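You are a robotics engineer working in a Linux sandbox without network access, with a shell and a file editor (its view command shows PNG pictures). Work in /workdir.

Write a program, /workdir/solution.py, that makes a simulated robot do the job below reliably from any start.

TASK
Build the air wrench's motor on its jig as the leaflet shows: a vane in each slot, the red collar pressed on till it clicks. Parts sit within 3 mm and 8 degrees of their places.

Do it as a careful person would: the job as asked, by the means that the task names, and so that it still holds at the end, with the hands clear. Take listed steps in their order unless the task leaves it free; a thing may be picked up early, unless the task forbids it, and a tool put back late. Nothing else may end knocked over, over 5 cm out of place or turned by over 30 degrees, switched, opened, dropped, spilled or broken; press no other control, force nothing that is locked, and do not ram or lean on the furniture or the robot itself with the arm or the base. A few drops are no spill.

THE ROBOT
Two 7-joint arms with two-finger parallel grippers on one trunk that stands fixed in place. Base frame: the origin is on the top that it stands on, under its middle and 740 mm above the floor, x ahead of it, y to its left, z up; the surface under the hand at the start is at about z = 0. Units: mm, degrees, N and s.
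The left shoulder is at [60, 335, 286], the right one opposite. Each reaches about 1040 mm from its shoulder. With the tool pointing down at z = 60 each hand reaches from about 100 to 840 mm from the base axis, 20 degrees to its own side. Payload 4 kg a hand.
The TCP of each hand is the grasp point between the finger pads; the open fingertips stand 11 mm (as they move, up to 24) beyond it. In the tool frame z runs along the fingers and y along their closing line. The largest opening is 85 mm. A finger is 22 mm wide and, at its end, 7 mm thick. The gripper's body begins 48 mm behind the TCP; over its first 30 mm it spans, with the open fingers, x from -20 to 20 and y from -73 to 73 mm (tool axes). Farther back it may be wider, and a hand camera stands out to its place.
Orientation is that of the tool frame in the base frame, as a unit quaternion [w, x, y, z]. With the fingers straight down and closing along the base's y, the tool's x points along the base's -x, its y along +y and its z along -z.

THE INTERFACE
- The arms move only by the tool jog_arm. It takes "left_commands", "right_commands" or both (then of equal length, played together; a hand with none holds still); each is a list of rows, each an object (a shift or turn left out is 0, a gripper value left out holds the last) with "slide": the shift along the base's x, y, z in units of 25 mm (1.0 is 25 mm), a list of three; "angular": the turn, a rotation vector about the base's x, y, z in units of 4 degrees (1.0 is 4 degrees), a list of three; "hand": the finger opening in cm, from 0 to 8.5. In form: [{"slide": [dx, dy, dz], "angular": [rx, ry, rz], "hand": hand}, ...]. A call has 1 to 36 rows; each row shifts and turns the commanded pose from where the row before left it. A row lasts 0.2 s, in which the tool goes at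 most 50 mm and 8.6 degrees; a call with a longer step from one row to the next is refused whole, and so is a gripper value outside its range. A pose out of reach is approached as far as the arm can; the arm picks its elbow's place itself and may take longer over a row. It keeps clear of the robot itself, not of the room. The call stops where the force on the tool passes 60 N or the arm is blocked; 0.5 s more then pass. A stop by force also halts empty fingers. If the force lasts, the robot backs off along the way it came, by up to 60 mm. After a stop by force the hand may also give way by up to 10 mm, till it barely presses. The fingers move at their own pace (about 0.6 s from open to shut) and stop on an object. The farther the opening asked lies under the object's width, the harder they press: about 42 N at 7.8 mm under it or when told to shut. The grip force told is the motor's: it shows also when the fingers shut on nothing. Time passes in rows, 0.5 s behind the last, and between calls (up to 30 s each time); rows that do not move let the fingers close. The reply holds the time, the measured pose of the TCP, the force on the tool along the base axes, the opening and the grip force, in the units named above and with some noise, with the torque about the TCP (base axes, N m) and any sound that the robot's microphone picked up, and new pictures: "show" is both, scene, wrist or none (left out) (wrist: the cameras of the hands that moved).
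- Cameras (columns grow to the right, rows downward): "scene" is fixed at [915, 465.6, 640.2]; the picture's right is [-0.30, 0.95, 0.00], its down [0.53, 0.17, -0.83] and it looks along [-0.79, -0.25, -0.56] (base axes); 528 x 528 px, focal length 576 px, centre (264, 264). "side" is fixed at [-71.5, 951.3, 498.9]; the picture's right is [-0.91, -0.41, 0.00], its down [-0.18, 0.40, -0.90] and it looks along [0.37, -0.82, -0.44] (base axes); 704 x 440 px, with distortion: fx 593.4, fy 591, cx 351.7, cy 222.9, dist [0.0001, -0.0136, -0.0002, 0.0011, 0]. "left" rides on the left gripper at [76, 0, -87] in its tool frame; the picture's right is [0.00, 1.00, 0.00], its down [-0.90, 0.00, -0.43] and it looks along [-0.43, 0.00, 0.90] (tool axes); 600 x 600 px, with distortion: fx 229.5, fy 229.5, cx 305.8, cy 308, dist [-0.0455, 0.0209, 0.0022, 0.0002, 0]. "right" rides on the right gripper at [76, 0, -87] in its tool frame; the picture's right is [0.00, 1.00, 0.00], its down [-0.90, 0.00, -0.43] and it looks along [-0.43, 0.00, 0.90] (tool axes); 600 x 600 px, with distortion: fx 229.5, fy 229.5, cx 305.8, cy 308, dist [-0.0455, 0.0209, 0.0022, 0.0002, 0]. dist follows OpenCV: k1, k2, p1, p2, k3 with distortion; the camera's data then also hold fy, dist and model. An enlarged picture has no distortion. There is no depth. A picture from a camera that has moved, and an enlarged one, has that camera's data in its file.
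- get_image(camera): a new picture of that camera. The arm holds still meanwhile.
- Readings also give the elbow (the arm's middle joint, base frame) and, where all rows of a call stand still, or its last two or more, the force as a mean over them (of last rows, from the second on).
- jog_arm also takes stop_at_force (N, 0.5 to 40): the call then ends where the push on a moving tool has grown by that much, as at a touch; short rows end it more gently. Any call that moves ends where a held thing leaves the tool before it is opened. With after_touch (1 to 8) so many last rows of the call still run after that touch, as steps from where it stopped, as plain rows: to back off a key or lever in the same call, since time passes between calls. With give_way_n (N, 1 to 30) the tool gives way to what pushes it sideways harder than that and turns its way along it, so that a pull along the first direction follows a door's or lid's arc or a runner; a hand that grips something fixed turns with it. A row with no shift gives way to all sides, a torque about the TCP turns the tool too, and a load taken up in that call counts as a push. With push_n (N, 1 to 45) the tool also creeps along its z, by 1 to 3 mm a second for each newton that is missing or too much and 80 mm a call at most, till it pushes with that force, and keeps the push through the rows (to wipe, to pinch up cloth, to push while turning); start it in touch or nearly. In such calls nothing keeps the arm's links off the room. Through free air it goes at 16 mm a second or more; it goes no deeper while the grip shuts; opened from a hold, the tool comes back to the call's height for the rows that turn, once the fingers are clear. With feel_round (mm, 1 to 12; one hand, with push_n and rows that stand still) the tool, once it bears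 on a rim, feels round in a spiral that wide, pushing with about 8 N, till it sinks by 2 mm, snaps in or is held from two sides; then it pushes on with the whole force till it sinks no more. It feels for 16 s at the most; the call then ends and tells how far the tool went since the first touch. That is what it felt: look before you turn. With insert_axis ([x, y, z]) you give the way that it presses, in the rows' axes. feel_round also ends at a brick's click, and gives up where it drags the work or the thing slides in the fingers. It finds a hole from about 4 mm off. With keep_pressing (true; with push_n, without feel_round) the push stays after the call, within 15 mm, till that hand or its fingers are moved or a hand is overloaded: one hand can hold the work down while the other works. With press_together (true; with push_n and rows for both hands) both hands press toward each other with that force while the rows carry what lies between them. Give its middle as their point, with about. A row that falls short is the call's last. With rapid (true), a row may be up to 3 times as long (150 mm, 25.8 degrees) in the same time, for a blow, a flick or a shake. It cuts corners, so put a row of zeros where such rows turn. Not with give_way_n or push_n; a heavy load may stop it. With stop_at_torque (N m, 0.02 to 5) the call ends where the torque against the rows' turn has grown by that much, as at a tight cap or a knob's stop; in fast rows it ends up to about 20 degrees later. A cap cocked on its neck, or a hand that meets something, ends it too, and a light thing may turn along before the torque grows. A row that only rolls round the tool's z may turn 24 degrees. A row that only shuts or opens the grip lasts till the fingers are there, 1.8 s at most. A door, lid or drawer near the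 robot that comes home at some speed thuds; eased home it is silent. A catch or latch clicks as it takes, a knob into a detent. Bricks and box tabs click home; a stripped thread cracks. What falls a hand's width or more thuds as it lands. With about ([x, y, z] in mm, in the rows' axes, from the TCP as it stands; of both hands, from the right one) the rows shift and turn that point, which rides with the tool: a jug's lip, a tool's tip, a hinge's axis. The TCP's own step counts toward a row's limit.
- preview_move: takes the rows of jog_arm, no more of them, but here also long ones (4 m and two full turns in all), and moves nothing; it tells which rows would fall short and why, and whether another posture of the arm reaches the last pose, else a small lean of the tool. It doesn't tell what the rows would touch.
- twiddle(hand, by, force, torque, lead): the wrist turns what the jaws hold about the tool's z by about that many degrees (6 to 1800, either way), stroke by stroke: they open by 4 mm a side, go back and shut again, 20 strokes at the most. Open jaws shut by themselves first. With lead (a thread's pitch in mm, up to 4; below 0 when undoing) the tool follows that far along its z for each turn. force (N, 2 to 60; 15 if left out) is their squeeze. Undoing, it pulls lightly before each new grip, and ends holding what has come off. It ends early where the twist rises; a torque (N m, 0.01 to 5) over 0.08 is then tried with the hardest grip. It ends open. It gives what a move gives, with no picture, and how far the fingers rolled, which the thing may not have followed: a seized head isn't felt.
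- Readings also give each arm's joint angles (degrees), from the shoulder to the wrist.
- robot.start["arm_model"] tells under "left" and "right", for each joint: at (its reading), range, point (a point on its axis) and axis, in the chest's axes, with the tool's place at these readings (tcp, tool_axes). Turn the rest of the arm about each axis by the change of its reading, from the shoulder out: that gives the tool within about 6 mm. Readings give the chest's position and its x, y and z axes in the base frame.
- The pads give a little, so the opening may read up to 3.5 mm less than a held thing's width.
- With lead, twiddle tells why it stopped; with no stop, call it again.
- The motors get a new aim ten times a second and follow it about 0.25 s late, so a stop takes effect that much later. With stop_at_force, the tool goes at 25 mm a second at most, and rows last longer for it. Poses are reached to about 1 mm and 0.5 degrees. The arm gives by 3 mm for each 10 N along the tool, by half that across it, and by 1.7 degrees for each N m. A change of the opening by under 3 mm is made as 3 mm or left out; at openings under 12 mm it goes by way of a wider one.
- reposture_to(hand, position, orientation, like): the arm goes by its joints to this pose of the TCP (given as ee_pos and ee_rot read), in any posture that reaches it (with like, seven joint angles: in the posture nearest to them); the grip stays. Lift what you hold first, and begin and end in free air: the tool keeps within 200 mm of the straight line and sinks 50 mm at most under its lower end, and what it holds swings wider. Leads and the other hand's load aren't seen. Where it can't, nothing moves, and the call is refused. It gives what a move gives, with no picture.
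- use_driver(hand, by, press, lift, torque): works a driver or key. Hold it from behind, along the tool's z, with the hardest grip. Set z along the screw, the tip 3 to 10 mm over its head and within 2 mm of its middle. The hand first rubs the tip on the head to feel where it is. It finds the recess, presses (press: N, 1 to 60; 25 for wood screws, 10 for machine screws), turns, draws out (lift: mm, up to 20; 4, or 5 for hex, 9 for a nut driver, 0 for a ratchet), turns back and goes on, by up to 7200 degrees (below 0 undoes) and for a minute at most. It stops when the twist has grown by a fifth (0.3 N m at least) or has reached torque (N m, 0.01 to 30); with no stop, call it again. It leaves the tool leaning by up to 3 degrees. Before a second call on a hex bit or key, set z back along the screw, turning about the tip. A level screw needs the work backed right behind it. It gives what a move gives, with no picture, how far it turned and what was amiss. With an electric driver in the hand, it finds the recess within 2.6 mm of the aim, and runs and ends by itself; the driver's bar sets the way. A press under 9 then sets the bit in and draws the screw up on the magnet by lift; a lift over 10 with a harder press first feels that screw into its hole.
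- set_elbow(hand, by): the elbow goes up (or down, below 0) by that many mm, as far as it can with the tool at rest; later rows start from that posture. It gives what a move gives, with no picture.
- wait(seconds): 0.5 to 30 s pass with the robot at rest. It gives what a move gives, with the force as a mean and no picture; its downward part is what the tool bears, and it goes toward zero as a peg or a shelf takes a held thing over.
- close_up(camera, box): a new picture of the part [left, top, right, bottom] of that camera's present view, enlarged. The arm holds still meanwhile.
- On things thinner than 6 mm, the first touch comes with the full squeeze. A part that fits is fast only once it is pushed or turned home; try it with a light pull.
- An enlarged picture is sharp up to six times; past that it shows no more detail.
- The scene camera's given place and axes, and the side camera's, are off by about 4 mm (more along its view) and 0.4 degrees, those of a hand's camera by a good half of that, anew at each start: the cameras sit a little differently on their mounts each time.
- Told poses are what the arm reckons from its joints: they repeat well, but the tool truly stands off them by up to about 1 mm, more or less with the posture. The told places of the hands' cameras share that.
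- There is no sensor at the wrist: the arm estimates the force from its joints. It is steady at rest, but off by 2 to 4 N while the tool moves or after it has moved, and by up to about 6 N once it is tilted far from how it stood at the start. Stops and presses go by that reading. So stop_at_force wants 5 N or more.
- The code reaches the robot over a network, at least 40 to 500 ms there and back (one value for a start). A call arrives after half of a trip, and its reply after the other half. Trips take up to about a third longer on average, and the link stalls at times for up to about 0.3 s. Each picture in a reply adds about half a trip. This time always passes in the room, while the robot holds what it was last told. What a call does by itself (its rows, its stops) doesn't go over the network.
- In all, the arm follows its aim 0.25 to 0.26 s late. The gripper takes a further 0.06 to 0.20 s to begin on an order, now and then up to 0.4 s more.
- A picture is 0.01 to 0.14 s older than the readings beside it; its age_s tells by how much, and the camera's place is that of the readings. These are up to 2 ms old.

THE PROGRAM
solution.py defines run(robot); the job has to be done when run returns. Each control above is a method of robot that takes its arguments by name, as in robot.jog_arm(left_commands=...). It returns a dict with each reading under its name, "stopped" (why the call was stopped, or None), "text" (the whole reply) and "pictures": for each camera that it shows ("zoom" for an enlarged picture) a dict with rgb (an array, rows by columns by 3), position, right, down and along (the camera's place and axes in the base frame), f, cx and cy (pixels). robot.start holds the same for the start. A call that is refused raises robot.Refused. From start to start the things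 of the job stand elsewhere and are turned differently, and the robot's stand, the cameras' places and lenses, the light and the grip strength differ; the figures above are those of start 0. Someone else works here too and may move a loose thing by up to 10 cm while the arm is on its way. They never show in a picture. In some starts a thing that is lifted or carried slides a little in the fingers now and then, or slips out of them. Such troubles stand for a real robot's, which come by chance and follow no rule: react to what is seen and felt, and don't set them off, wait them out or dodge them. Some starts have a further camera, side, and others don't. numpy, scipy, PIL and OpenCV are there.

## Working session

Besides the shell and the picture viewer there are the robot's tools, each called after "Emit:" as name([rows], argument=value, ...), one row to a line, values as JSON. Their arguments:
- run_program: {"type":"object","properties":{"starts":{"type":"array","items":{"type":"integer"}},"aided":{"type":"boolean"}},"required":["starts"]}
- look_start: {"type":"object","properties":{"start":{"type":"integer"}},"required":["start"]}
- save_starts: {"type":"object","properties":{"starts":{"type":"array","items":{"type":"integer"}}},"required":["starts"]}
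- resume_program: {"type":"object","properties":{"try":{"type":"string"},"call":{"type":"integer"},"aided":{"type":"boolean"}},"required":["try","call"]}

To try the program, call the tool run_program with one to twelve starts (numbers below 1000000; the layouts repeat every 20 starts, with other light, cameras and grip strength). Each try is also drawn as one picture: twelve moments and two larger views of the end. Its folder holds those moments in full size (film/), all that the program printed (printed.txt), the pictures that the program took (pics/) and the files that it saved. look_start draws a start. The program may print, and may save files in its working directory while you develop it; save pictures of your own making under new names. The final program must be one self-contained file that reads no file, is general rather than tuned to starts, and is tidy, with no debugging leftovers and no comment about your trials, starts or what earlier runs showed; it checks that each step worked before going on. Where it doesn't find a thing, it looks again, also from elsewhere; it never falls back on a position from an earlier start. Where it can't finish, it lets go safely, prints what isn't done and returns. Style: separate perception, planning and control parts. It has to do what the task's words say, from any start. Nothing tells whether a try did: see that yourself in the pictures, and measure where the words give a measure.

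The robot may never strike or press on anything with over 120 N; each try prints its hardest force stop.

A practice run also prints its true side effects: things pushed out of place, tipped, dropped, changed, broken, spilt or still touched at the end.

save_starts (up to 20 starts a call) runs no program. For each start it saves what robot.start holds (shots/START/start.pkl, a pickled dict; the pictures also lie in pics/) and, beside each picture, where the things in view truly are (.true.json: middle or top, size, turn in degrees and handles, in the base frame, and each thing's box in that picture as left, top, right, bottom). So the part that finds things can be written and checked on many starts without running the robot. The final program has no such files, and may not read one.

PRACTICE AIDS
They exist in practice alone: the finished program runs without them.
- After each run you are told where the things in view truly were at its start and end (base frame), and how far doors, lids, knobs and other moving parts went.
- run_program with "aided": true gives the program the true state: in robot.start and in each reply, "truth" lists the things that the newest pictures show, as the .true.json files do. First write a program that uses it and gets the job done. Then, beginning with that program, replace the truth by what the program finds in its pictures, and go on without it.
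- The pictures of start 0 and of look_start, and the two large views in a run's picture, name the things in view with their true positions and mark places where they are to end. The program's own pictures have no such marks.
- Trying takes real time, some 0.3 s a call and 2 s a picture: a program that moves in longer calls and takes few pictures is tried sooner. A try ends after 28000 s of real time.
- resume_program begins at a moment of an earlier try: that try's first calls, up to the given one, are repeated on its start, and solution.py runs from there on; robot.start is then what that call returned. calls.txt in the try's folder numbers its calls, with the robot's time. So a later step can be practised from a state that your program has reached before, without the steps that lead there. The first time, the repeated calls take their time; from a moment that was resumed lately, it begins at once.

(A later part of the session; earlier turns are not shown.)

Emit:
run_program(starts=[0,1,2,3,4,7], aided=true)

```text
start 0: the program crashed; ended at 419 s after 248 calls; force stops 0; side effects: none; picture: runs/048_start0/film.png
truly, at the start (base frame, mm): long dowel middle [365.0, 410.0, 54.0], turned -90.0 degrees; bronze end plate middle [252.0, 486.0, 8.0], turned 124.0 degrees; slotted rotor middle [296.0, 549.0, 40.0], turned -134.0 degrees; motor cylinder middle [403.0, 177.0, 24.0], turned 111.0 degrees; fibre vane middle [250.0, 140.0, 30.0], turned -90.0 degrees; fibre vane middle [250.0, 110.0, 30.0], turned -90.0 degrees; fibre vane middle [250.0, 80.0, 30.0], turned -90.0 degrees; fibre vane middle [250.0, 50.0, 30.0], turned -90.0 degrees; fibre vane middle [250.0, 20.0, 30.0], turned -90.0 degrees; fibre vane middle [250.0, -10.0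, 30.0], turned -90.0 degrees; alloy end plate middle [368.0, -44.0, 6.0], turned -114.0 degrees; rotor bearing middle [185.0, 331.0, 4.0], turned -110.0 degrees; snap collar middle [150.0, -83.0, 5.0], turned -5.0 degrees; leaflet middle [575.0, 249.0, 133.0], turned -84.0 degrees
truly, at the end (base frame, mm): long dowel middle [318.0, 259.0, 60.0], turned -119.0 degrees; bronze end plate middle [295.0, 260.0, 38.0], turned -89.0 degrees; slotted rotor middle [296.0, 260.0, 73.0], turned 149.0 degrees; motor cylinder middle [295.0, 259.0, 66.0], turned -90.0 degrees; fibre vane middle [305.0, 265.0, 67.0], turned -154.0 degrees; fibre vane middle [250.0, 110.0, 30.0], turned -90.0 degrees; fibre vane middle [250.0, 80.0, 30.0], turned -90.0 degrees; fibre vane middle [250.0, 50.0, 30.0], turned -90.0 degrees; fibre vane middle [250.0, 20.0, 30.0], turned -90.0 degrees; fibre vane middle [250.0, -10.0, 30.0], turned -90.0 degrees; alloy end plate middle [368.0, -44.0, 6.0], turned -114.0 degrees; rotor bearing middle [185.0, 331.0, 4.0], turned -110.0 degrees; snap collar middle [150.0, -83.0, 5.0], turned -5.0 degrees; leaflet middle [575.0, 249.0, 133.0], turned -84.0 degrees

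bronze end plate: it has slid too far in the fingers
Traceback (most recent call last):
  File "solution.py", line 2568, in run
    _plain_run(Spy(robot))
    ~~~~~~~~~~^^^^^^^^^^^^
  File "solution.py", line 2499, in run
    step()
    ~~~~^^
  File "solution.py", line 2199, in do
    self.build_in(part)
    ~~~~~~~~~~~~~^^^^^^
  File "solution.py", line 2213, in build_in
    self.secure(self.crew.arms[self.crew.busy], part)
    ~~~~~~~~~~~^^^^^^^^^^^^^^^^^^^^^^^^^^^^^^^^^^^^^^
  File "solution.py", line 2279, in secure
    pose = self.scout.check_seat(arm, part, fell=self.misses["slip"] > 0) if there else None
           ~~~~~~~~~~~~~~~~~~~~~^^^^^^^^^^^^^^^^^^^^^^^^^^^^^^^^^^^^^^^^^
  File "solution.py", line 2170, in check_seat
    pose, fit = measure_built(view, kind, seat, [arm.shape().at(arm.pose), *self.bench.motor(without=part)])
                ~~~~~~~~~~~~~^^^^^^^^^^^^^^^^^^^^^^^^^^^^^^^^^^^^^^^^^^^^^^^^^^^^^^^^^^^^^^^^^^^^^^^^^^^^^^^
  File "solution.py", line 2602, in call
    try: result = function(*args)
                  ~~~~~~~~^^^^^^^
  File "solution.py", line 818, in measure_built
    return measure(view, kind, seat @ shift(x=3), (4.25, 1.0), SMALL_TURNS, screens)
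  File "solution.py", line 2619, in measure
    def measure(view, thing, guess, reach, turns, screens=(), freedom=FLAT): return _measure5(view, thing, guess, reach, turns, screens, freedom)
                                                                                    ~~~~~~~~~^^^^^^^^^^^^^^^^^^^^^^^^^^^^^^^^^^^^^^^^^^^^^^^^^^^^
  File "solution.py", line 2602, in call
    try: result = function(*args)
                  ~~~~~~~~^^^^^^^
  File "solution.py", line 2616, in _measure5
    def _measure5(view, thing, guess, reach, turns, screens, freedom): return _measure(view, thing, guess, reach, turns, screens, freedom)
                                                                              ~~~~~~~~^^^^^^^^^^^^^^^^^^^^^^^^^^^^^^^^^^^^^^^^^^^^^^^^^^^^
  File "solution.py", line 697, in measure
    rings, step = seen(RINGS[thing], guess), {VANE: 0.25, DOWEL: 0.5}.get(thing, max(0.5, reach / 14))
                                                                                          ~~~~~~^~~~
TypeError: unsupported operand type(s) for /: 'tuple' and 'int'

start 1: the program crashed; ended at 323 s after 216 calls; force stops 0; side effects: none; picture: runs/048_start1/film.png
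truly, at the start (base frame, mm): long dowel middle [365.0, 310.0, 54.0], turned -90.0 degrees; bronze end plate middle [158.0, 142.0, 8.0], turned 23.0 degrees; slotted rotor middle [206.0, 450.0, 40.0], turned -36.0 degrees; motor cylinder middle [424.0, 164.0, 24.0], turned -157.0 degrees; fibre vane middle [250.0, 40.0, 30.0], turned -90.0 degrees; fibre vane middle [250.0, 10.0, 30.0], turned -90.0 degrees; fibre vane middle [250.0, -20.0, 30.0], turned -90.0 degrees; fibre vane middle [250.0, -50.0, 30.0], turned -90.0 degrees; fibre vane middle [250.0, -80.0, 30.0], turned -90.0 degrees; fibre vane middle [250.0, -110.0, 30.0], turned -90.0 degrees; alloy end plate middle [290.0, -256.0, 6.0], turned 174.0 degrees; rotor bearing middle [369.0, -10.0, 4.0], turned 85.0 degrees; snap collar middle [97.0, -42.0, 5.0], turned 149.0 degrees; leaflet middle [591.0, 134.0, 133.0], turned -86.0 degrees
truly, at the end (base frame, mm): long dowel middle [318.0, 159.0, 60.0], turned -116.0 degrees; bronze end plate middle [295.0, 160.0, 38.0], turned -91.0 degrees; slotted rotor middle [295.0, 160.0, 73.0], turned -151.0 degrees; motor cylinder middle [295.0, 160.0, 66.0], turned -91.0 degrees; fibre vane middle [305.0, 166.0, 67.0], turned -151.0 degrees; fibre vane middle [250.0, 10.0, 30.0], turned -90.0 degrees; fibre vane middle [250.0, -20.0, 30.0], turned -90.0 degrees; fibre vane middle [250.0, -80.0, 30.0], turned -90.0 degrees; fibre vane middle [250.0, -110.0, 30.0], turned -90.0 degrees; alloy end plate middle [290.0, -256.0, 6.0], turned 174.0 degrees; rotor bearing middle [369.0, -10.0, 4.0], turned 85.0 degrees; snap collar middle [97.0, -42.0, 5.0], turned 149.0 degrees; leaflet middle [591.0, 134.0, 133.0], turned -86.0 degrees
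bronze end plate: it isn't where it was
Traceback (most recent call last):
  File "solution.py", line 2568, in run
    _plain_run(Spy(robot))
    ~~~~~~~~~~^^^^^^^^^^^^
  File "solution.py", line 2499, in run
    step()
    ~~~~^^
  File "solution.py", line 2199, in do
    self.build_in(part)
    ~~~~~~~~~~~~~^^^^^^
  File "solution.py", line 2213, in build_in
    self.secure(self.crew.arms[self.crew.busy], part)
    ~~~~~~~~~~~^^^^^^^^^^^^^^^^^^^^^^^^^^^^^^^^^^^^^^
  File "solution.py", line 2279, in secure
    pose = self.scout.check_seat(arm, part, fell=self.misses["slip"] > 0) if there else None
           ~~~~~~~~~~~~~~~~~~~~~^^^^^^^^^^^^^^^^^^^^^^^^^^^^^^^^^^^^^^^^^
  File "solution.py", line 2170, in check_seat
    pose, fit = measure_built(view, kind, seat, [arm.shape().at(arm.pose), *self.bench.motor(without=part)])
                ~~~~~~~~~~~~~^^^^^^^^^^^^^^^^^^^^^^^^^^^^^^^^^^^^^^^^^^^^^^^^^^^^^^^^^^^^^^^^^^^^^^^^^^^^^^^
  File "solution.py", line 2602, in call
    try: result = function(*args)
                  ~~~~~~~~^^^^^^^
  File "solution.py", line 818, in measure_built
    return measure(view, kind, seat @ shift(x=3), (4.25, 1.0), SMALL_TURNS, screens)
  File "solution.py", line 2619, in measure
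    def measure(view, thing, guess, reach, turns, screens=(), freedom=FLAT): return _measure5(view, thing, guess, reach, turns, screens, freedom)
                                                                                    ~~~~~~~~~^^^^^^^^^^^^^^^^^^^^^^^^^^^^^^^^^^^^^^^^^^^^^^^^^^^^
  File "solution.py", line 2602, in call
    try: result = function(*args)
                  ~~~~~~~~^^^^^^^
  File "solution.py", line 2616, in _measure5
    def _measure5(view, thing, guess, reach, turns, screens, freedom): return _measure(view, thing, guess, reach, turns, screens, freedom)
                                                                              ~~~~~~~~^^^^^^^^^^^^^^^^^^^^^^^^^^^^^^^^^^^^^^^^^^^^^^^^^^^^
  File "solution.py", line 697, in measure
    rings, step = seen(RINGS[thing], guess), {VANE: 0.25, DOWEL: 0.5}.get(thing, max(0.5, reach / 14))
                                                                                          ~~~~~~^~~~
TypeError: unsupported operand type(s) for /: 'tuple' and 'int'

start 2: the program crashed; ended at 342 s after 230 calls; force stops 0; side effects: none; picture: runs/048_start2/film.png
truly, at the start (base frame, mm): long dowel middle [365.0, 310.0, 54.0], turned -90.0 degrees; bronze end plate middle [131.0, -10.0, 8.0], turned 95.0 degrees; slotted rotor middle [162.0, 379.0, 40.0], turned -31.0 degrees; motor cylinder middle [424.0, 228.0, 24.0], turned -158.0 degrees; fibre vane middle [250.0, 40.0, 30.0], turned -90.0 degrees; fibre vane middle [250.0, 10.0, 30.0], turned -90.0 degrees; fibre vane middle [250.0, -20.0, 30.0], turned -90.0 degrees; fibre vane middle [250.0, -50.0, 30.0], turned -90.0 degrees; fibre vane middle [250.0, -80.0, 30.0], turned -90.0 degrees; fibre vane middle [250.0, -110.0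, 30.0], turned -90.0 degrees; alloy end plate middle [402.0, 27.0, 6.0], turned -52.0 degrees; rotor bearing middle [444.0, -176.0, 4.0], turned 177.0 degrees; snap collar middle [310.0, -114.0, 5.0], turned 69.0 degrees; leaflet middle [582.0, 238.0, 133.0], turned -90.0 degrees; tool oil tin middle [657.0, -400.0, 55.0], turned -76.0 degrees
truly, at the end (base frame, mm): long dowel middle [318.0, 161.0, 60.0], turned -121.0 degrees; bronze end plate middle [295.0, 160.0, 38.0], turned -91.0 degrees; slotted rotor middle [295.0, 160.0, 73.0], turned -29.0 degrees; motor cylinder middle [295.0, 161.0, 66.0], turned -90.0 degrees; fibre vane middle [305.0, 166.0, 67.0], turned -150.0 degrees; fibre vane middle [250.0, 10.0, 30.0], turned -90.0 degrees; fibre vane middle [250.0, -20.0, 30.0], turned -90.0 degrees; fibre vane middle [250.0, -50.0, 30.0], turned -90.0 degrees; fibre vane middle [250.0, -80.0, 30.0], turned -90.0 degrees; fibre vane middle [250.0, -110.0, 30.0], turned -90.0 degrees; alloy end plate middle [402.0, 27.0, 6.0], turned -52.0 degrees; rotor bearing middle [444.0, -176.0, 4.0], turned 177.0 degrees; snap collar middle [310.0, -114.0, 5.0], turned 69.0 degrees; leaflet middle [582.0, 238.0, 133.0], turned -90.0 degrees
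rotor: it stands proud
Traceback (most recent call last):
  File "solution.py", line 2568, in run
    _plain_run(Spy(robot))
    ~~~~~~~~~~^^^^^^^^^^^^
  File "solution.py", line 2499, in run
    step()
    ~~~~^^
  File "solution.py", line 2199, in do
    self.build_in(part)
    ~~~~~~~~~~~~~^^^^^^
  File "solution.py", line 2213, in build_in
    self.secure(self.crew.arms[self.crew.busy], part)
    ~~~~~~~~~~~^^^^^^^^^^^^^^^^^^^^^^^^^^^^^^^^^^^^^^
  File "solution.py", line 2279, in secure
    pose = self.scout.check_seat(arm, part, fell=self.misses["slip"] > 0) if there else None
           ~~~~~~~~~~~~~~~~~~~~~^^^^^^^^^^^^^^^^^^^^^^^^^^^^^^^^^^^^^^^^^
  File "solution.py", line 2170, in check_seat
    pose, fit = measure_built(view, kind, seat, [arm.shape().at(arm.pose), *self.bench.motor(without=part)])
                ~~~~~~~~~~~~~^^^^^^^^^^^^^^^^^^^^^^^^^^^^^^^^^^^^^^^^^^^^^^^^^^^^^^^^^^^^^^^^^^^^^^^^^^^^^^^
  File "solution.py", line 2602, in call
    try: result = function(*args)
                  ~~~~~~~~^^^^^^^
  File "solution.py", line 818, in measure_built
    return measure(view, kind, seat @ shift(x=3), (4.25, 1.0), SMALL_TURNS, screens)
  File "solution.py", line 2619, in measure
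    def measure(view, thing, guess, reach, turns, screens=(), freedom=FLAT): return _measure5(view, thing, guess, reach, turns, screens, freedom)
                                                                                    ~~~~~~~~~^^^^^^^^^^^^^^^^^^^^^^^^^^^^^^^^^^^^^^^^^^^^^^^^^^^^
  File "solution.py", line 2602, in call
    try: result = function(*args)
                  ~~~~~~~~^^^^^^^
  File "solution.py", line 2616, in _measure5
    def _measure5(view, thing, guess, reach, turns, screens, freedom): return _measure(view, thing, guess, reach, turns, screens, freedom)
                                                                              ~~~~~~~~^^^^^^^^^^^^^^^^^^^^^^^^^^^^^^^^^^^^^^^^^^^^^^^^^^^^
  File "solution.py", line 697, in measure
    rings, step = seen(RINGS[thing], guess), {VANE: 0.25, DOWEL: 0.5}.get(thing, max(0.5, reach / 14))
                                                                                          ~~~~~~^~~~
TypeError: unsupported operand type(s) for /: 'tuple' and 'int'

start 3: the program crashed; ended at 324 s after 209 calls; force stops 0; side effects: none; picture: runs/048_start3/film.png
truly, at the start (base frame, mm): long dowel middle [315.0, 160.0, 54.0], turned -90.0 degrees; bronze end plate middle [369.0, 336.0, 8.0], turned 65.0 degrees; slotted rotor middle [323.0, -38.0, 40.0], turned 93.0 degrees; motor cylinder middle [216.0, 354.0, 24.0], turned 130.0 degrees; fibre vane middle [200.0, -110.0, 30.0], turned -90.0 degrees; fibre vane middle [200.0, -140.0, 30.0], turned -90.0 degrees; fibre vane middle [200.0, -170.0, 30.0], turned -90.0 degrees; fibre vane middle [200.0, -200.0, 30.0], turned -90.0 degrees; fibre vane middle [200.0, -230.0, 30.0], turned -90.0 degrees; alloy end plate middle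 [325.0, -339.0, 6.0], turned -102.0 degrees; rotor bearing middle [379.0, 89.0, 4.0], turned -138.0 degrees; snap collar middle [34.0, -212.0, 5.0], turned -56.0 degrees; leaflet middle [533.0, -1.0, 133.0], turned -92.0 degrees; tool oil tin middle [607.0, -550.0, 55.0], turned -76.0 degrees
truly, at the end (base frame, mm): long dowel middle [267.0, 10.0, 60.0], turned -89.0 degrees; bronze end plate middle [244.0, 10.0, 38.0], turned -88.0 degrees; slotted rotor middle [244.0, 10.0, 73.0], turned 93.0 degrees; motor cylinder middle [244.0, 10.0, 66.0], turned -89.0 degrees; fibre vane middle [255.0, 17.0, 67.0], turned -146.0 degrees; fibre vane middle [200.0, -200.0, 30.0], turned -90.0 degrees; fibre vane middle [200.0, -230.0, 30.0], turned -90.0 degrees; fibre vane middle [200.0, -260.0, 30.0], turned -90.0 degrees; alloy end plate middle [325.0, -339.0, 6.0], turned -102.0 degrees; rotor bearing middle [379.0, 89.0, 4.0], turned -138.0 degrees; snap collar middle [34.0, -212.0, 5.0], turned -56.0 degrees; leaflet middle [533.0, -1.0, 133.0], turned -92.0 degrees
Traceback (most recent call last):
  File "solution.py", line 2568, in run
    _plain_run(Spy(robot))
    ~~~~~~~~~~^^^^^^^^^^^^
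  File "solution.py", line 2499, in run
    step()
    ~~~~^^
  File "solution.py", line 2199, in do
    self.build_in(part)
    ~~~~~~~~~~~~~^^^^^^
  File "solution.py", line 2213, in build_in
    self.secure(self.crew.arms[self.crew.busy], part)
    ~~~~~~~~~~~^^^^^^^^^^^^^^^^^^^^^^^^^^^^^^^^^^^^^^
  File "solution.py", line 2279, in secure
    pose = self.scout.check_seat(arm, part, fell=self.misses["slip"] > 0) if there else None
           ~~~~~~~~~~~~~~~~~~~~~^^^^^^^^^^^^^^^^^^^^^^^^^^^^^^^^^^^^^^^^^
  File "solution.py", line 2170, in check_seat
    pose, fit = measure_built(view, kind, seat, [arm.shape().at(arm.pose), *self.bench.motor(without=part)])
                ~~~~~~~~~~~~~^^^^^^^^^^^^^^^^^^^^^^^^^^^^^^^^^^^^^^^^^^^^^^^^^^^^^^^^^^^^^^^^^^^^^^^^^^^^^^^
  File "solution.py", line 2602, in call
    try: result = function(*args)
                  ~~~~~~~~^^^^^^^
  File "solution.py", line 818, in measure_built
    return measure(view, kind, seat @ shift(x=3), (4.25, 1.0), SMALL_TURNS, screens)
  File "solution.py", line 2619, in measure
    def measure(view, thing, guess, reach, turns, screens=(), freedom=FLAT): return _measure5(view, thing, guess, reach, turns, screens, freedom)
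                                                                                    ~~~~~~~~~^^^^^^^^^^^^^^^^^^^^^^^^^^^^^^^^^^^^^^^^^^^^^^^^^^^^
  File "solution.py", line 2602, in call
    try: result = function(*args)
                  ~~~~~~~~^^^^^^^
  File "solution.py", line 2616, in _measure5
    def _measure5(view, thing, guess, reach, turns, screens, freedom): return _measure(view, thing, guess, reach, turns, screens, freedom)
                                                                              ~~~~~~~~^^^^^^^^^^^^^^^^^^^^^^^^^^^^^^^^^^^^^^^^^^^^^^^^^^^^
  File "solution.py", line 697, in measure
    rings, step = seen(RINGS[thing], guess), {VANE: 0.25, DOWEL: 0.5}.get(thing, max(0.5, reach / 14))
                                                                                          ~~~~~~^~~~
TypeError: unsupported operand type(s) for /: 'tuple' and 'int'

start 4: the program crashed; ended at 284 s after 201 calls; force stops 0; side effects: none; picture: runs/048_start4/film.png
truly, at the start (base frame, mm): long dowel middle [265.0, 260.0, 54.0], turned -90.0 degrees; bronze end plate middle [139.0, 215.0, 8.0], turned -170.0 degrees; slotted rotor middle [322.0, 175.0, 40.0], turned 31.0 degrees; motor cylinder middle [89.0, 123.0, 24.0], turned 168.0 degrees; fibre vane middle [150.0, -10.0, 30.0], turned -90.0 degrees; fibre vane middle [150.0, -40.0, 30.0], turned -90.0 degrees; fibre vane middle [150.0, -70.0, 30.0], turned -90.0 degrees; fibre vane middle [150.0, -100.0, 30.0], turned -90.0 degrees; fibre vane middle [150.0, -130.0, 30.0], turned -90.0 degrees; fibre vane middle [150.0, -160.0, 30.0], turned -90.0 degrees; alloy end plate middle [253.0, 19.0, 6.0], turned -109.0 degrees; rotor bearing middle [243.0, -69.0, 4.0],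 turned 72.0 degrees; snap collar middle [261.0, -175.0, 5.0], turned -57.0 degrees; leaflet middle [500.0, 112.0, 133.0], turned -89.0 degrees; tool oil tin middle [557.0, -450.0, 55.0], turned -76.0 degrees
truly, at the end (base frame, mm): long dowel middle [218.0, 110.0, 60.0], turned -91.0 degrees; bronze end plate middle [195.0, 110.0, 38.0], turned -90.0 degrees; slotted rotor middle [195.0, 110.0, 73.0], turned 30.0 degrees; motor cylinder middle [195.0, 109.0, 66.0], turned -90.0 degrees; fibre vane middle [206.0, 116.0, 67.0], turned -147.0 degrees; fibre vane middle [150.0, -40.0, 30.0], turned -90.0 degrees; fibre vane middle [150.0, -70.0, 30.0], turned -90.0 degrees; fibre vane middle [150.0, -100.0, 30.0], turned -90.0 degrees; fibre vane middle [150.0, -130.0, 30.0], turned -90.0 degrees; fibre vane middle [150.0, -160.0, 30.0], turned -90.0 degrees; alloy end plate middle [253.0, 19.0, 6.0], turned -109.0 degrees; rotor bearing middle [243.0, -69.0, 4.0], turned 72.0 degrees; snap collar middle [261.0, -175.0, 5.0], turned -57.0 degrees; leaflet middle [500.0, 112.0, 133.0], turned -89.0 degrees
bronze end plate: the right arm has no way there
Traceback (most recent call last):
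  File "solution.py", line 2568, in run
    _plain_run(Spy(robot))
    ~~~~~~~~~~^^^^^^^^^^^^
  File "solution.py", line 2499, in run
    step()
    ~~~~^^
  File "solution.py", line 2199, in do
    self.build_in(part)
    ~~~~~~~~~~~~~^^^^^^
  File "solution.py", line 2213, in build_in
    self.secure(self.crew.arms[self.crew.busy], part)
    ~~~~~~~~~~~^^^^^^^^^^^^^^^^^^^^^^^^^^^^^^^^^^^^^^
  File "solution.py", line 2279, in secure
    pose = self.scout.check_seat(arm, part, fell=self.misses["slip"] > 0) if there else None
           ~~~~~~~~~~~~~~~~~~~~~^^^^^^^^^^^^^^^^^^^^^^^^^^^^^^^^^^^^^^^^^
  File "solution.py", line 2170, in check_seat
    pose, fit = measure_built(view, kind, seat, [arm.shape().at(arm.pose), *self.bench.motor(without=part)])
                ~~~~~~~~~~~~~^^^^^^^^^^^^^^^^^^^^^^^^^^^^^^^^^^^^^^^^^^^^^^^^^^^^^^^^^^^^^^^^^^^^^^^^^^^^^^^
  File "solution.py", line 2602, in call
    try: result = function(*args)
                  ~~~~~~~~^^^^^^^
  File "solution.py", line 818, in measure_built
    return measure(view, kind, seat @ shift(x=3), (4.25, 1.0), SMALL_TURNS, screens)
  File "solution.py", line 2619, in measure
    def measure(view, thing, guess, reach, turns, screens=(), freedom=FLAT): return _measure5(view, thing, guess, reach, turns, screens, freedom)
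                                                                                    ~~~~~~~~~^^^^^^^^^^^^^^^^^^^^^^^^^^^^^^^^^^^^^^^^^^^^^^^^^^^^
  File "solution.py", line 2602, in call
    try: result = function(*args)
                  ~~~~~~~~^^^^^^^
  File "solution.py", line 2616, in _measure5
    def _measure5(view, thing, guess, reach, turns, screens, freedom): return _measure(view, thing, guess, reach, turns, screens, freedom)
                                                                              ~~~~~~~~^^^^^^^^^^^^^^^^^^^^^^^^^^^^^^^^^^^^^^^^^^^^^^^^^^^^
  File "solution.py", line 697, in measure
    rings, step = seen(RINGS[thing], guess), {VANE: 0.25, DOWEL: 0.5}.get(thing, max(0.5, reach / 14))
                                                                                          ~~~~~~^~~~
TypeError: unsupported operand type(s) for /: 'tuple' and 'int'

start 7: the program crashed; ended at 418 s after 274 calls; force stops 0; side effects: none; picture: runs/048_start7/film.png
truly, at the start (base frame, mm): long dowel middle [365.0, 310.0, 54.0], turned -90.0 degrees; bronze end plate middle [214.0, 377.0, 8.0], turned -30.0 degrees; slotted rotor middle [167.0, 187.0, 40.0], turned -104.0 degrees; motor cylinder middle [413.0, 198.0, 24.0], turned 105.0 degrees; fibre vane middle [250.0, 40.0, 30.0], turned -90.0 degrees; fibre vane middle [250.0, 10.0, 30.0], turned -90.0 degrees; fibre vane middle [250.0, -20.0, 30.0], turned -90.0 degrees; fibre vane middle [250.0, -50.0, 30.0], turned -90.0 degrees; fibre vane middle [250.0, -80.0, 30.0], turned -90.0 degrees; fibre vane middle [250.0, -110.0, 30.0], turned -90.0 degrees; alloy end plate middle [367.0, -14.0, 6.0], turned -75.0 degrees; rotor bearing middle [186.0, 259.0, 4.0], turned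 -154.0 degrees; snap collar middle [326.0, 59.0, 5.0], turned 150.0 degrees; leaflet middle [589.0, 138.0, 133.0], turned -91.0 degrees
truly, at the end (base frame, mm): long dowel middle [318.0, 160.0, 60.0], turned -155.0 degrees; bronze end plate middle [295.0, 160.0, 38.0], turned -90.0 degrees; slotted rotor middle [295.0, 159.0, 73.0], turned -90.0 degrees; motor cylinder middle [296.0, 160.0, 66.0], turned -90.0 degrees; fibre vane middle [305.0, 165.0, 67.0], turned -150.0 degrees; fibre vane middle [250.0, 10.0, 30.0], turned -90.0 degrees; fibre vane middle [250.0, -20.0, 30.0], turned -90.0 degrees; fibre vane middle [250.0, -50.0, 30.0], turned -90.0 degrees; fibre vane middle [250.0, -80.0, 30.0], turned -90.0 degrees; fibre vane middle [250.0, -110.0, 30.0], turned -90.0 degrees; alloy end plate middle [367.0, -14.0, 6.0], turned -75.0 degrees; rotor bearing middle [186.0, 259.0, 4.0], turned -154.0 degrees; snap collar middle [326.0, 59.0, 5.0], turned 150.0 degrees; leaflet middle [589.0, 138.0, 133.0], turned -91.0 degrees
ut of the fingers
vane: it slipped out of the fingers
Traceback (most recent call last):
  File "solution.py", line 2568, in run
    _plain_run(Spy(robot))
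    ~~~~~~~~~~^^^^^^^^^^^^
  File "solution.py", line 2499, in run
    step()
    ~~~~^^
  File "solution.py", line 2199, in do
    self.build_in(part)
    ~~~~~~~~~~~~~^^^^^^
  File "solution.py", line 2213, in build_in
    self.secure(self.crew.arms[self.crew.busy], part)
    ~~~~~~~~~~~^^^^^^^^^^^^^^^^^^^^^^^^^^^^^^^^^^^^^^
  File "solution.py", line 2279, in secure
    pose = self.scout.check_seat(arm, part, fell=self.misses["slip"] > 0) if there else None
           ~~~~~~~~~~~~~~~~~~~~~^^^^^^^^^^^^^^^^^^^^^^^^^^^^^^^^^^^^^^^^^
  File "solution.py", line 2170, in check_seat
    pose, fit = measure_built(view, kind, seat, [arm.shape().at(arm.pose), *self.bench.motor(without=part)])
                ~~~~~~~~~~~~~^^^^^^^^^^^^^^^^^^^^^^^^^^^^^^^^^^^^^^^^^^^^^^^^^^^^^^^^^^^^^^^^^^^^^^^^^^^^^^^
  File "solution.py", line 2602, in call
    try: result = function(*args)
                  ~~~~~~~~^^^^^^^
  File "solution.py", line 818, in measure_built
    return measure(view, kind, seat @ shift(x=3), (4.25, 1.0), SMALL_TURNS, screens)
  File "solution.py", line 2619, in measure
    def measure(view, thing, guess, reach, turns, screens=(), freedom=FLAT): return _measure5(view, thing, guess, reach, turns, screens, freedom)
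                                                                                    ~~~~~~~~~^^^^^^^^^^^^^^^^^^^^^^^^^^^^^^^^^^^^^^^^^^^^^^^^^^^^
  File "solution.py", line 2602, in call
    try: result = function(*args)
                  ~~~~~~~~^^^^^^^
  File "solution.py", line 2616, in _measure5
    def _measure5(view, thing, guess, reach, turns, screens, freedom): return _measure(view, thing, guess, reach, turns, screens, freedom)
                                                                              ~~~~~~~~^^^^^^^^^^^^^^^^^^^^^^^^^^^^^^^^^^^^^^^^^^^^^^^^^^^^
  File "solution.py", line 697, in measure
    rings, step = seen(RINGS[thing], guess), {VANE: 0.25, DOWEL: 0.5}.get(thing, max(0.5, reach / 14))
                                                                                          ~~~~~~^~~~
TypeError: unsupported operand type(s) for /: 'tuple' and 'int'
```

```bash
cd /workdir && sed -n 150,354p src/22_edges.py
```

```text
    return best


FLAT = (5, 5, 0, 0, 0, 10)    # how freely a fit may shift (mm) and turn (degrees) a thing
ROUND = (5, 5, 0, 0, 0, 0)
LOOSE = (5, 5, 3, 0.4, 0.4, 5)    # for a camera that isn't calibrated yet


def fit_edges(view, outline, pose, freedom=FLAT, windows=(1.0, 0.6, 0.4, 0.4)):
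    """Fits the outline to the picture. Gives the pose and the share of the outline that is on edges."""
    freedom = np.array(freedom, float)
    free, scale, motion = freedom > 0, outline.scale(view, pose), np.zeros(6)

    def posed(values):
        motion[free] = values
        return pose @ screw(motion)

    values = np.zeros(free.sum())
    for window in windows:
        pixels, normals = outline.in_picture(view, posed(values))
        offsets, weights = edge_offsets(view, pixels, normals, max(2.0, window * scale))
        edges = pixels + offsets[:, None] * normals

        def errors(trial):
            misses = ((view.project(moved(posed(trial), outline.points)) - edges) * normals).sum(1) / scale
            return np.concatenate([weights * misses / 0.12, trial / freedom[free]])

        values = least_squares(errors, values, loss="soft_l1", max_nfev=12).x
    return posed(values), support(view, outline, posed(values))


def support(view, outline, pose, tolerance=0.35):
    """The share of the outline that lies on edges of the picture."""
    scale = outline.scale(view, pose)
    offsets, weights = edge_offsets(view, *outline.in_picture(view, pose), max(2.0, tolerance * scale))
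    return float(np.mean(np.minimum(1, 2 * weights) * (abs(offsets) < max(1.0, tolerance * scale))))


def measure(view, thing, guess, reach, turns, screens=(), freedom=FLAT):
    """Finds the exact pose of a level thing near the guess. Gives the pose and how well it fits (0 to 1).

    The thing may be turned by any of the turns; screens are shapes that may hide some of it.
    """
    def seen(outline, pose):
        own = [part_shape(thing).at(pose)] if thing is ROTOR else []
        return outline.seen(view, pose, [*screens, *own]) if screens or own else outline

    rings, step = seen(RINGS[thing], guess), {VANE: 0.25, DOWEL: 0.5}.get(thing, max(0.5, reach / 14))
    if thing in ("rack", "stand", VANE):
        pose = search_edges(view, rings, guess, reach, [each for each in turns if abs(each) < 90], step)
        pose, _ = fit_edges(view, rings, pose, FLAT, (max(step, 0.6), 0.6, 0.4))
    else:
        pose, _ = fit_edges(view, rings, search_edges(view, rings, guess, reach, (0,), step), ROUND)
    if thing not in KEYS:
        return pose, support(view, rings, pose)
    pose = search_edges(view, KEYS[thing], pose, 0, turns)
    rings, key = seen(RINGS[thing], pose), seen(KEYS[thing], pose)
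    pose, _ = fit_edges(view, rings + key, pose, freedom, (1.5, 1.0, 0.6, 0.4, 0.4) if freedom is LOOSE else (1.0, 0.6, 0.4, 0.4))
    return pose, min(support(view, rings, pose), support(view, key, pose))


GOOD_FIT = 0.5
SMALL_TURNS = np.arange(-6, 7, 1.5)


def any_turns(kind):
    return SMALL_TURNS if kind is VANE else np.arange(-kind.period / 2, kind.period / 2 + 1, 1.5)


def measure_jig(view, guess, turns, screens=()):
    """The same for the jig, with a camera that isn't calibrated yet and may be well off along its view."""
    eye = origin(view.pose)
    guesses = [shift(*((eye - origin(guess)) * rise / eye[2])) @ guess for rise in (0, 5, -5, 10, -10)]
    return max((measure(view, "jig", each, 12, turns, screens, LOOSE) for each in guesses), key=lambda each: each[1])


def measure_level(view, kind, guess, reach, screens):
    """The pose of a part that stands near the guess, and how well it fits.

    A wide part that shows its rim but not the features of its top is upside down.
    """
    pose, fit = measure(view, kind, guess, reach, any_turns(kind), screens)
    if fit > GOOD_FIT or kind.period != 360:
        return pose, fit
    rim, rim_fit = measure(view, "disc", raised(guess, kind.height), reach, (0,), screens)
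    return pose if fit > 0.4 else rim @ turn(x=180), 0.8 * rim_fit


def measure_held(view, kind, tool, held, opening, screens=()):
    """A part's pose in the tool frame, which may have slid from held, and how well it fits.

    Between the flat pads a part can only shift along them and swing about the closing line. One
    picture tells little about distance, so a shift across the fingers is the last thing believed.
    """
    if kind is VANE:
        return measure_held_vane(view, tool, held)
    if kind is DOWEL:
        return measure_held_dowel(view, tool, held)
    pads = tool @ shift(x=held[0, 3] * kind.flat, z=tip_reach(opening) - 3) @ turn(x=90)
    screens = [hand_shape(max(0, round(opening - 2.5))).at(tool), *screens]
    best = None
    swings = np.arange(-15, 16, 1.5)
    for reach, turns in (((0, 0), (0,)), ((0, 12), (0,)), ((0, 12), swings), ((5, 12), swings)):
        pose = tool @ held
        for finely in (False, True):
            outline = outline_of(kind) + silhouette(view, kind, pose)
            outline = outline.seen(view, pose, screens + [part_shape(kind).at(pose)]).at(inverse(pads) @ pose)
            frame = pads if finely or not any(reach) else search_edges(view, outline, pads, reach, turns, 0.7)
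            frame, _ = fit_edges(view, outline, frame, (reach[0] / 5, 3, 0.5, 0.3, 3 if kind in KEYS else 0, 4))
            pose, fit = frame @ inverse(pads) @ pose, support(view, outline, frame, 0.25)
        if best is None or fit > best[1] + 0.12:
            best = inverse(tool) @ pose, fit
        if best[1] > 0.85:
            break
    return best


def measure_held_vane(view, tool, held):
    """The same for a vane, which is seen edge on and may lean across the pads as well.

    Its upper end tells how far it has slid, and its lower end which way it points.
    """
    pose, pivot = tool @ held, shift(z=VANE.height - 2)
    near = 4.6 * np.sign(moved(inverse(pose), origin(view.pose))[0])

    def find_end(edge, inward, shifts):
        """The shift after which the vane's colour shows on the inner side of the edge only."""
        def share(spots):
            return View.sample(view.colours[VANE.colour], view.project(moved(pose, spots[None] + shifts[:, None]))).mean(axis=1)

        score = np.mean([share(edge.points + k * inward) - share(edge.points - k * inward) for k in (0.3, 0.6, 1.0)], axis=0)
        return shifts[np.argmax(score - 0.01 * np.linalg.norm(shifts, axis=1))]

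    top = line((-near, -0.4, 42.8), (-near, 0.4, 42.8), 12)
    foot = line((near, -1.0, 0.2), (near, 1.0, 0.2), 16) + joined([line((near, y, 1), (near, y, 13), 10) for y in (-1.5, 1.5)])
    pose = pose @ shift(*find_end(top, np.array([0, 0, -1.6]), np.outer(np.arange(-8, 10, 0.2), [0, 0, 1])))
    for reach in (9.0, 1.5):
        ticks = np.linspace(-reach, reach, 37)
        inward = np.where(foot.points[:, 2:] < 0.5, [0, 0, 2.5], -0.8 * foot.points * [0, 1, 0])
        x, y, _ = np.degrees(find_end(foot, inward, np.array(list(product(ticks, ticks, [0])))) / pivot[2, 3])
        pose = pose @ pivot @ turn(x=y, y=-x) @ inverse(pivot)
    frame, fit = fit_edges(view, (top + foot).at(inverse(pivot)), pose @ pivot, (0, 0.2, 3, 4, 4, 0), (0.5, 0.4))
    return inverse(tool) @ frame @ inverse(pivot), fit


def measure_held_dowel(view, tool, held):
    """The same for the dowel, whose flanks can't be told from the pads' edges: its two ends have to do."""
    grip = np.clip((tip_reach(DOWEL.width) - 3 - held[2, 3]) / held[2, 2], 40, DOWEL.height - 5)
    pivot = turn(z=bearing_of(held[1, :3]) - 90) @ shift(z=grip) @ turn(x=90)    # its y along the dowel, its z the closing line
    facing = bearing_of(moved(inverse(tool @ held), origin(view.pose)))
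    top = (RINGS[DOWEL] + circle(2.5, DOWEL.height - DOWEL.chamfer, count=12)).at(inverse(pivot))
    foot = circle(2.5, DOWEL.chamfer, count=20, span=(facing - 55, facing + 55)).at(inverse(pivot))
    found = []
    for swing in (1.5, 10):
        frame = search_edges(view, top, tool @ held @ pivot, (0, 12), (0,), 0.3)
        frame = search_edges(view, foot, frame, 0, np.arange(-swing, swing + 0.1, 0.25), 0.4)
        frame = search_edges(view, top, frame, (0, 4), (0,), 0.3)
        found.append(fit_edges(view, top + foot, frame, (0.15, 3, 0.1, 0, 0, 4), (0.6, 0.4, 0.4)))
    frame, fit = found[found[1][1] > found[0][1] + 0.12]
    return inverse(tool) @ frame @ inverse(pivot), fit


def measure_built(view, kind, seat, screens):
    """The pose of a part that should be at its seat, and how well it fits.

    A vane may stand out of its slot and the dowel may lean; a big part may stand proud or tilted.
    """
    if kind is VANE:
        return measure(view, kind, seat @ shift(x=3), (4.25, 1.0), SMALL_TURNS, screens)
    if kind.pressed:
        return measure(view, kind, seat, 6 if kind is DOWEL else 2, (0,), screens)
    outline = outline_of(kind).seen(view, seat, screens + [part_shape(kind).at(seat)] * (kind is ROTOR))
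    found = []
    for lift in (0, 3, 6, 10, 15):
        pose = search_edges(view, outline, seat @ shift(z=lift), 1.5)
        found.append(fit_edges(view, outline, pose, (1, 1, 3, 2, 2, 3)))
    return max(found, key=lambda each: each[1] - 0.005 * each[0][2, 3])


def calibrate(views, jigs):
    """The correction to a hand camera's told pose, and the jig's pose, from several views of the jig.

    jigs holds the jig's pose as each view on its own shows it.
    """
    outline = outline_of("jig")
    edges = []
    for view, pose in zip(views, jigs):
        pixels, normals = outline.in_picture(view, pose)
        offsets, weights = edge_offsets(view, pixels, normals, 2.5)
        edges.append((pixels + offsets[:, None] * normals, normals, weights))
    start = upright([*np.mean([origin(jig) for jig in jigs], axis=0)[:2], 0], heading(jigs[0]))

    def unpack(values):
        return screw(values[:6]), start @ screw([values[6], values[7], 0, 0, 0, values[8]])

    def errors(values):
        correction, jig = unpack(values)
        points, strays = moved(jig, outline.points), values[9:].reshape(-1, 6)
        terms = [values[:3] / [3, 3, 6], values[3:6] / 0.3, (strays / [0.3, 0.3, 0.3, 0.04, 0.04, 0.04]).ravel()]
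        for view, (pixels, normals, weights), stray in zip(views, edges, strays):
            misses = ((view.project(points, view.told @ correction @ screw(stray)) - pixels) * normals).sum(1)
            terms.append(np.sign(misses) * np.sqrt(2 * np.hypot(1, weights * misses / 0.7) - 2) * 0.5)
        return np.concatenate(terms)

    return unpack(least_squares(errors, np.zeros(9 + 6 * len(views)), max_nfev=25).x)
```

```bash
cd /workdir && cat src/41_scout.py
```

```text
# ======================================================================================
# Control: looking
# ======================================================================================

class Unfinished(Exception):
    """The job can't be taken any further."""


class Scout:
    """Takes the hands' cameras to where they see what the job needs to know."""

    def __init__(self, crew):
        self.crew, self.bench = crew, crew.bench
        self.inspected = []    # the kinds and places that the present search has looked into
        self.least_fit = 0.0   # how well it wants a fallen part to fit the pictures

    def survey(self):
        """Finds the jig and the leaflet, calibrates both cameras on the jig, and finds all the parts."""
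        self._get_bearings()
        for side, sense in (("left", 1), ("right", -1)):
            self._calibrate(self.crew.use(side))
            for y in (110, 330):
                self._scan_from(origin(self.bench.jig @ shift(y=sense * y)), [self._spot_upright], 290, (90, 270))
        self.search(origin(self.bench.jig))

    def search(self, around, fell=False):
        """Looks for all that is missing, first near the given place and then all over the bench.

        If that fails it looks once more, from other places and content with less.
        """
        for self.least_fit, xs, farthest in ((0.33, (-130, 110), 400), (0.22, (-220, 0, 200), 480)):
            self.inspected = []
            self._look_into_holes(around)
            if fell:
                self._scan_from(around, [self._spot_fallen])
            grid = [origin(self.bench.jig @ shift(x, y)) for x in xs for y in range(-farthest, farthest + 1, 160)]
            for place in [around] + sorted(grid, key=lambda place: length((place - around)[:2])):
                self._scan_from(place, [self._spot_upright, self._spot_fallen])
        if self._missing():
            raise Unfinished("can't find the " + ", ".join(getattr(thing, "name", thing) for thing in self._missing()))

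    def _missing(self):
        """The fixtures and kinds of parts that aren't found yet; the vanes and the dowel come with their fixtures."""
        fixtures = {name: kind for name, kind in (("rack", VANE), ("stand", DOWEL)) if name not in self.bench.fixtures}
        return [*fixtures] + [part.kind for part in self.bench.parts if part.pose is None and part.kind not in fixtures.values()]

    def _look(self, arm):
        """A wide picture, without the tall things that hide the bench."""
        view = arm.camera.wide()
        view.hide([outline for shape in self.crew.obstacles(arm) for outline in shape.outlines
                   if outline[:, 2].max() > TRAVEL_HEIGHT])
        return view

    def _recognise(self, arm, hunch):
        middle, radius = hunch.shape.ball
        return recognise(arm.camera.close(middle, 2 * radius + 35), hunch, [arm.shape().at(arm.pose)])

    def _get_bearings(self):
        """Finds the jig and the leaflet. Till then the hands stay high and only draw back."""
        arms, fixtures = list(self.crew.arms.values()), self.bench.fixtures
        views, starts = [arm.camera.latest for arm in arms], [arm.pose for arm in arms]
        for x, aside in ((310, 0), (250, 120), (250, -120)):
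            for arm, start in zip(arms, starts):
                arm.follow(straight(arm.aim, pointing_down([x, start[1, 3] + aside, 320], heading(start)), 35))
                views.append(self._look(arm))
            middle = np.mean([origin(start) for start in starts], axis=0)
            for hunch in hunches(Map(views, (x, middle[1]), (330, 500), 3.0), "jig", self.bench.robot):
                if "jig" not in fixtures:
                    pose = self._recognise(min(arms, key=lambda arm: apart(arm.pose, hunch.pose)), hunch)
                    fixtures.update({} if pose is None else {"jig": pose})
            if "jig" in fixtures:
                plan = Map(views, origin(self.bench.jig @ shift(x=100)), (420, 560), 4.0, unseen=0.5)
                score, pose = plan.find(PATTERNS["leaflet"], heading(self.bench.jig) + np.arange(-20, 21, 2))[0]
                note("leaflet", score, origin(pose @ shift(x=96.5)), heading(pose))
                if score > 0.1:
                    fixtures["leaflet"] = pose
                    return
        raise Unfinished("can't find the jig and the leaflet")

    def _calibrate(self, arm):
        views, jigs = [], []
        centre = origin(self.bench.jig)
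        azimuth = bearing_of(centre - arm.reach.shoulder)
        for roll in (60, 140, 220, 300)[::1 if arm.roll < 180 else -1]:
            tool = pointing_down([*centre[:2], 150], azimuth + roll) @ shift(x=-25)
            if not self._go(arm, tool):
                continue
            if not views:
                arm.camera.wide()
            view = arm.camera.close(centre + [0, 0, 20], 150)
            jig, fit = measure_jig(view, self.bench.jig, SMALL_TURNS)
            note("cal", origin(jig), heading(jig), fit)
            if fit > GOOD_FIT:
                views.append(view)
                jigs.append(jig)
        if len(views) < 2:
            raise Unfinished(f"can't calibrate the {arm.side} camera")
        arm.camera.correction, arm.camera.jig = calibrate(views, jigs)
        self.bench.fixtures["jig"] = arm.camera.jig
        note("CAL", arm.side, origin(arm.camera.correction), rotation_vector(arm.camera.correction), origin(self.bench.jig))

    def _go(self, arm, tool):
        """Travels to a pose that can be done without. Tells whether it got there."""
        try:
            if arm.reach.strain(tool) < np.inf:
                self.crew.travel(arm, tool)
                return True
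        except Setback as setback:
            print(setback)
        return False

    def _scan_from(self, place, spotters, height=210, yaws=range(0, 360, 30)):
        """If anything is missing, looks for it from above this place."""
        if not self._missing():
            return
        found = viewpoints(place, height, self.crew.reaches, self.bench.things(), heading(self.bench.jig) + np.array(yaws))
        for _, side, tool in sorted(found, key=lambda each: each[0] + 3 * (each[1] != self.crew.busy))[:3]:
            arm = self.crew.use(side)
            if self._go(arm, tool):
                if arm.opening < 80:
                    arm.grip(85)
                view = self._look(arm)
                for spot in spotters:
                    spot(arm, view)
                return

    def _spot_upright(self, arm, view):
        plan = Map([view], origin(view.pose), np.full(2, 0.8 * view.pose[2, 3]))
        found = [hunch for thing in set(self._missing()) - {DOWEL, VANE}
                 for hunch in hunches(plan, thing, self.bench.things(), heading(self.bench.jig))]
        note("hunches", [(getattr(h.thing, "name", h.thing)[:5], round(h.score, 2), *origin(h.pose)[:2].round().tolist()) for h in sorted(found, key=lambda hunch: -hunch.score) if h.score > 0.02])
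        for hunch in sorted(found, key=lambda hunch: -hunch.score):
            if hunch.score > 0.06 and hunch.thing in self._missing() and hunch.shape.gaps(self.bench.things()).min() > -6:
                pose = self._recognise(arm, hunch)
                if pose is not None:
                    self.bench.enter(hunch.thing, pose)

    def _look_into_holes(self, around):
        """A dowel that was lost above the jig or its stand may still be in the hole there."""
        for name, mouth in (("jig", [PIN_OFFSET, 0, JIG_FLOOR]), ("stand", [0, STAND_POCKET, STAND_TOP])):
            hole = moved(self.bench.fixtures[name], mouth) if DOWEL in self._missing() else None
            if hole is not None and length((hole - around)[:2]) < 30:
                arm = self.crew.use(self.crew.busy)
                pose = find_planted([arm.camera.close(hole + [0, 0, 84], 55) for _ in self._around(arm, hole)], hole)
                note("planted", None if pose is None else (origin(pose), tilt_of(pose), true_offset(DOWEL, pose, np.eye(4))))
                if pose is not None:
                    self.bench.enter(DOWEL, pose)

    def _evidence(self, view, kind):
        hands = [(arm.shape().at(arm.pose), "any") for arm in self.crew.arms.values()]
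        return Evidence(view, kind, self.bench.scenery() + hands, cells=300 if view.lens is not None else 150)

    def _spot_fallen(self, arm, view):
        if any(thing in FIXTURE_SHAPES for thing in self._missing()):
            return
        suspects = [(kind, place) for kind in dict.fromkeys(self._missing()) for place in self._evidence(view, kind).suspects()[:3]]
        note("suspects", [(kind.name[:5], place.round().tolist()) for kind, place in suspects])
        for kind, place in suspects:
            if kind in self._missing() and not any(kind is other and length(place - seen) < 20 for other, seen in self.inspected):
                self.inspected.append((kind, place))
                pose = self._inspect(arm, kind, place)
                if pose is not None:
                    self.bench.enter(kind, pose)

    def _inspect(self, arm, kind, place):
        """The pose of a part that lies at this place, from three sides; None if there is no such part."""
        evidence, girth = [], max(kind.bulk)[0]
        middle, size = place + [0, 0, 5 + girth / 2], 2 * part_shape(kind).ball[1] + girth + 60
        for azimuth in heading(arm.aim) + np.array([60, 180, 300, 0, 240, 120]):
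            tool = vantage(place, azimuth, arm.reach, self.crew.obstacles(arm), arm.roll) if len(evidence) < 3 else None
            if tool is not None and self._go(arm, tool):
                evidence.append(self._evidence(arm.camera.close(middle, size), kind))
        if len(evidence) < 2:
            return None
        views, solids = [each.view for each in evidence], self.bench.holders() + self.bench.motor()
        pose, fit = find_fallen(evidence, kind, place)
        standing = None if kind in (DOWEL, VANE) or fit < 0.1 else find_standing(views, kind, kind.middle(pose), solids)
        pose, fit = (settled(kind, pose, views, solids), fit) if standing is None else (standing, 1.0)
        note("inspect", kind.name, place, "->", kind.middle(pose), "axis", pose[:3, 2], "fit", fit, "true", true_offset(kind, pose, np.eye(4)))
        return pose if fit > self.least_fit else None

    def confirm(self, arm, part):
        """From just above an upright part, measures where exactly it is. None if it isn't there."""
        kind = part.kind
        view = arm.camera.close(origin(part.pose @ shift(z=kind.height)), 2 * max(kind.bulk)[0] + 30)
        pose, fit = measure_level(view, kind, part.pose, 6, [arm.shape().at(arm.pose)])
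        colours = likeness(view, PATTERNS[kind][:1], pose if tilt_of(pose) < 90 else kind.turned_over(pose))
        note("confirm", origin(pose), heading(pose), "was", origin(part.pose), heading(part.pose), "fit", fit, "colours", colours)
        return pose if fit > GOOD_FIT and colours > 0.02 else None

    def check_hold(self, arm):
        """Measures how the part sits in the fingers now, and gives its pose."""
        kind = arm.load.kind
        middle, radius = part_shape(kind).at(arm.pose @ arm.held).ball
        view = arm.camera.close(middle, min(2 * radius + 25, 100))
        held, fit = measure_held(view, kind, arm.pose, arm.held, arm.opening, self.bench.motor())
        note("hold", origin(held), "moved", origin(held) - origin(arm.held), rotation_vector(held @ inverse(arm.held)), "fit", fit, "true", true_offset(kind, arm.pose @ held, arm.pose), "tilt", tilt_of(arm.pose @ held))
        if fit < GOOD_FIT:
            raise Setback("can't see how it sits in the fingers")
        arm.held = held
        return arm.pose @ held

    def _view_of_top(self, arm, thing, pose):
        edges = moved(pose, outline_of(thing).points)
        return arm.camera.close(edges.mean(axis=0), np.ptp(edges, axis=0).max() + 28)

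    def sight(self, arm, mark):
        """From above the motor, measures the jig, the rotor's shaft or a part that is built in."""
        part = None if mark == "jig" else self.bench.part({"shaft": ROTOR, "plate": BRONZE}.get(mark, mark))
        expected = self.bench.jig if part is None else self.bench.seat(part)
        pose, fit = measure(self._view_of_top(arm, mark, expected), mark, expected, 6 if mark is DOWEL else 3,
                            any_turns(ROTOR) if mark is ROTOR else SMALL_TURNS,
                            [arm.shape().at(arm.pose), *self.bench.motor(without=part)])
        note("mark", getattr(mark, "name", mark), origin(inverse(expected) @ pose), heading(inverse(expected) @ pose), "fit", fit)
        if fit < GOOD_FIT or (mark is not DOWEL and apart(pose, expected) > 2.5):
            raise Setback(f"can't see the {getattr(mark, 'name', mark)} in its place")
        return pose

    def _around(self, arm, centre):
        """Takes the camera to one place above this point after another, beginning with where it is."""
        if length((origin(arm.pose) - centre)[:2]) < 90:
            yield
        for swing, ahead in ((60, 20), (-60, 20), (0, CAMERA_BEHIND)):
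            yaw = bearing_of(centre - arm.reach.shoulder) + np.clip(arm.roll, 160, 200) + swing
            if self._go(arm, pointing_down([*centre[:2], 155], yaw) @ shift(x=-ahead)):
                yield

    def check_seat(self, arm, part, fell):
        """The pose of a part that was let go or fell into the motor, or None if it isn't to be seen there."""
        kind, seat = part.kind, self.bench.seat(part)
        for _ in self._around(arm, origin(self.bench.jig)):
            if kind is VANE and fell and abs(origin(inverse(seat) @ arm.pose @ arm.camera.mount)[1]) < 25:
                continue    # from in line with it, an empty slot shows the bronze plate and looks full
            view = self._view_of_top(arm, kind, seat)
            pose, fit = measure_built(view, kind, seat, [arm.shape().at(arm.pose), *self.bench.motor(without=part)])
            colours = likeness(view, PATTERNS[kind][:1], pose)
            note("seat", origin(inverse(seat) @ pose), rotation_vector(inverse(seat) @ pose), "fit", fit, "colours", colours)
            if fit > GOOD_FIT and colours > (0.6 if kind is VANE else 0.02):
                return pose
        return None
```

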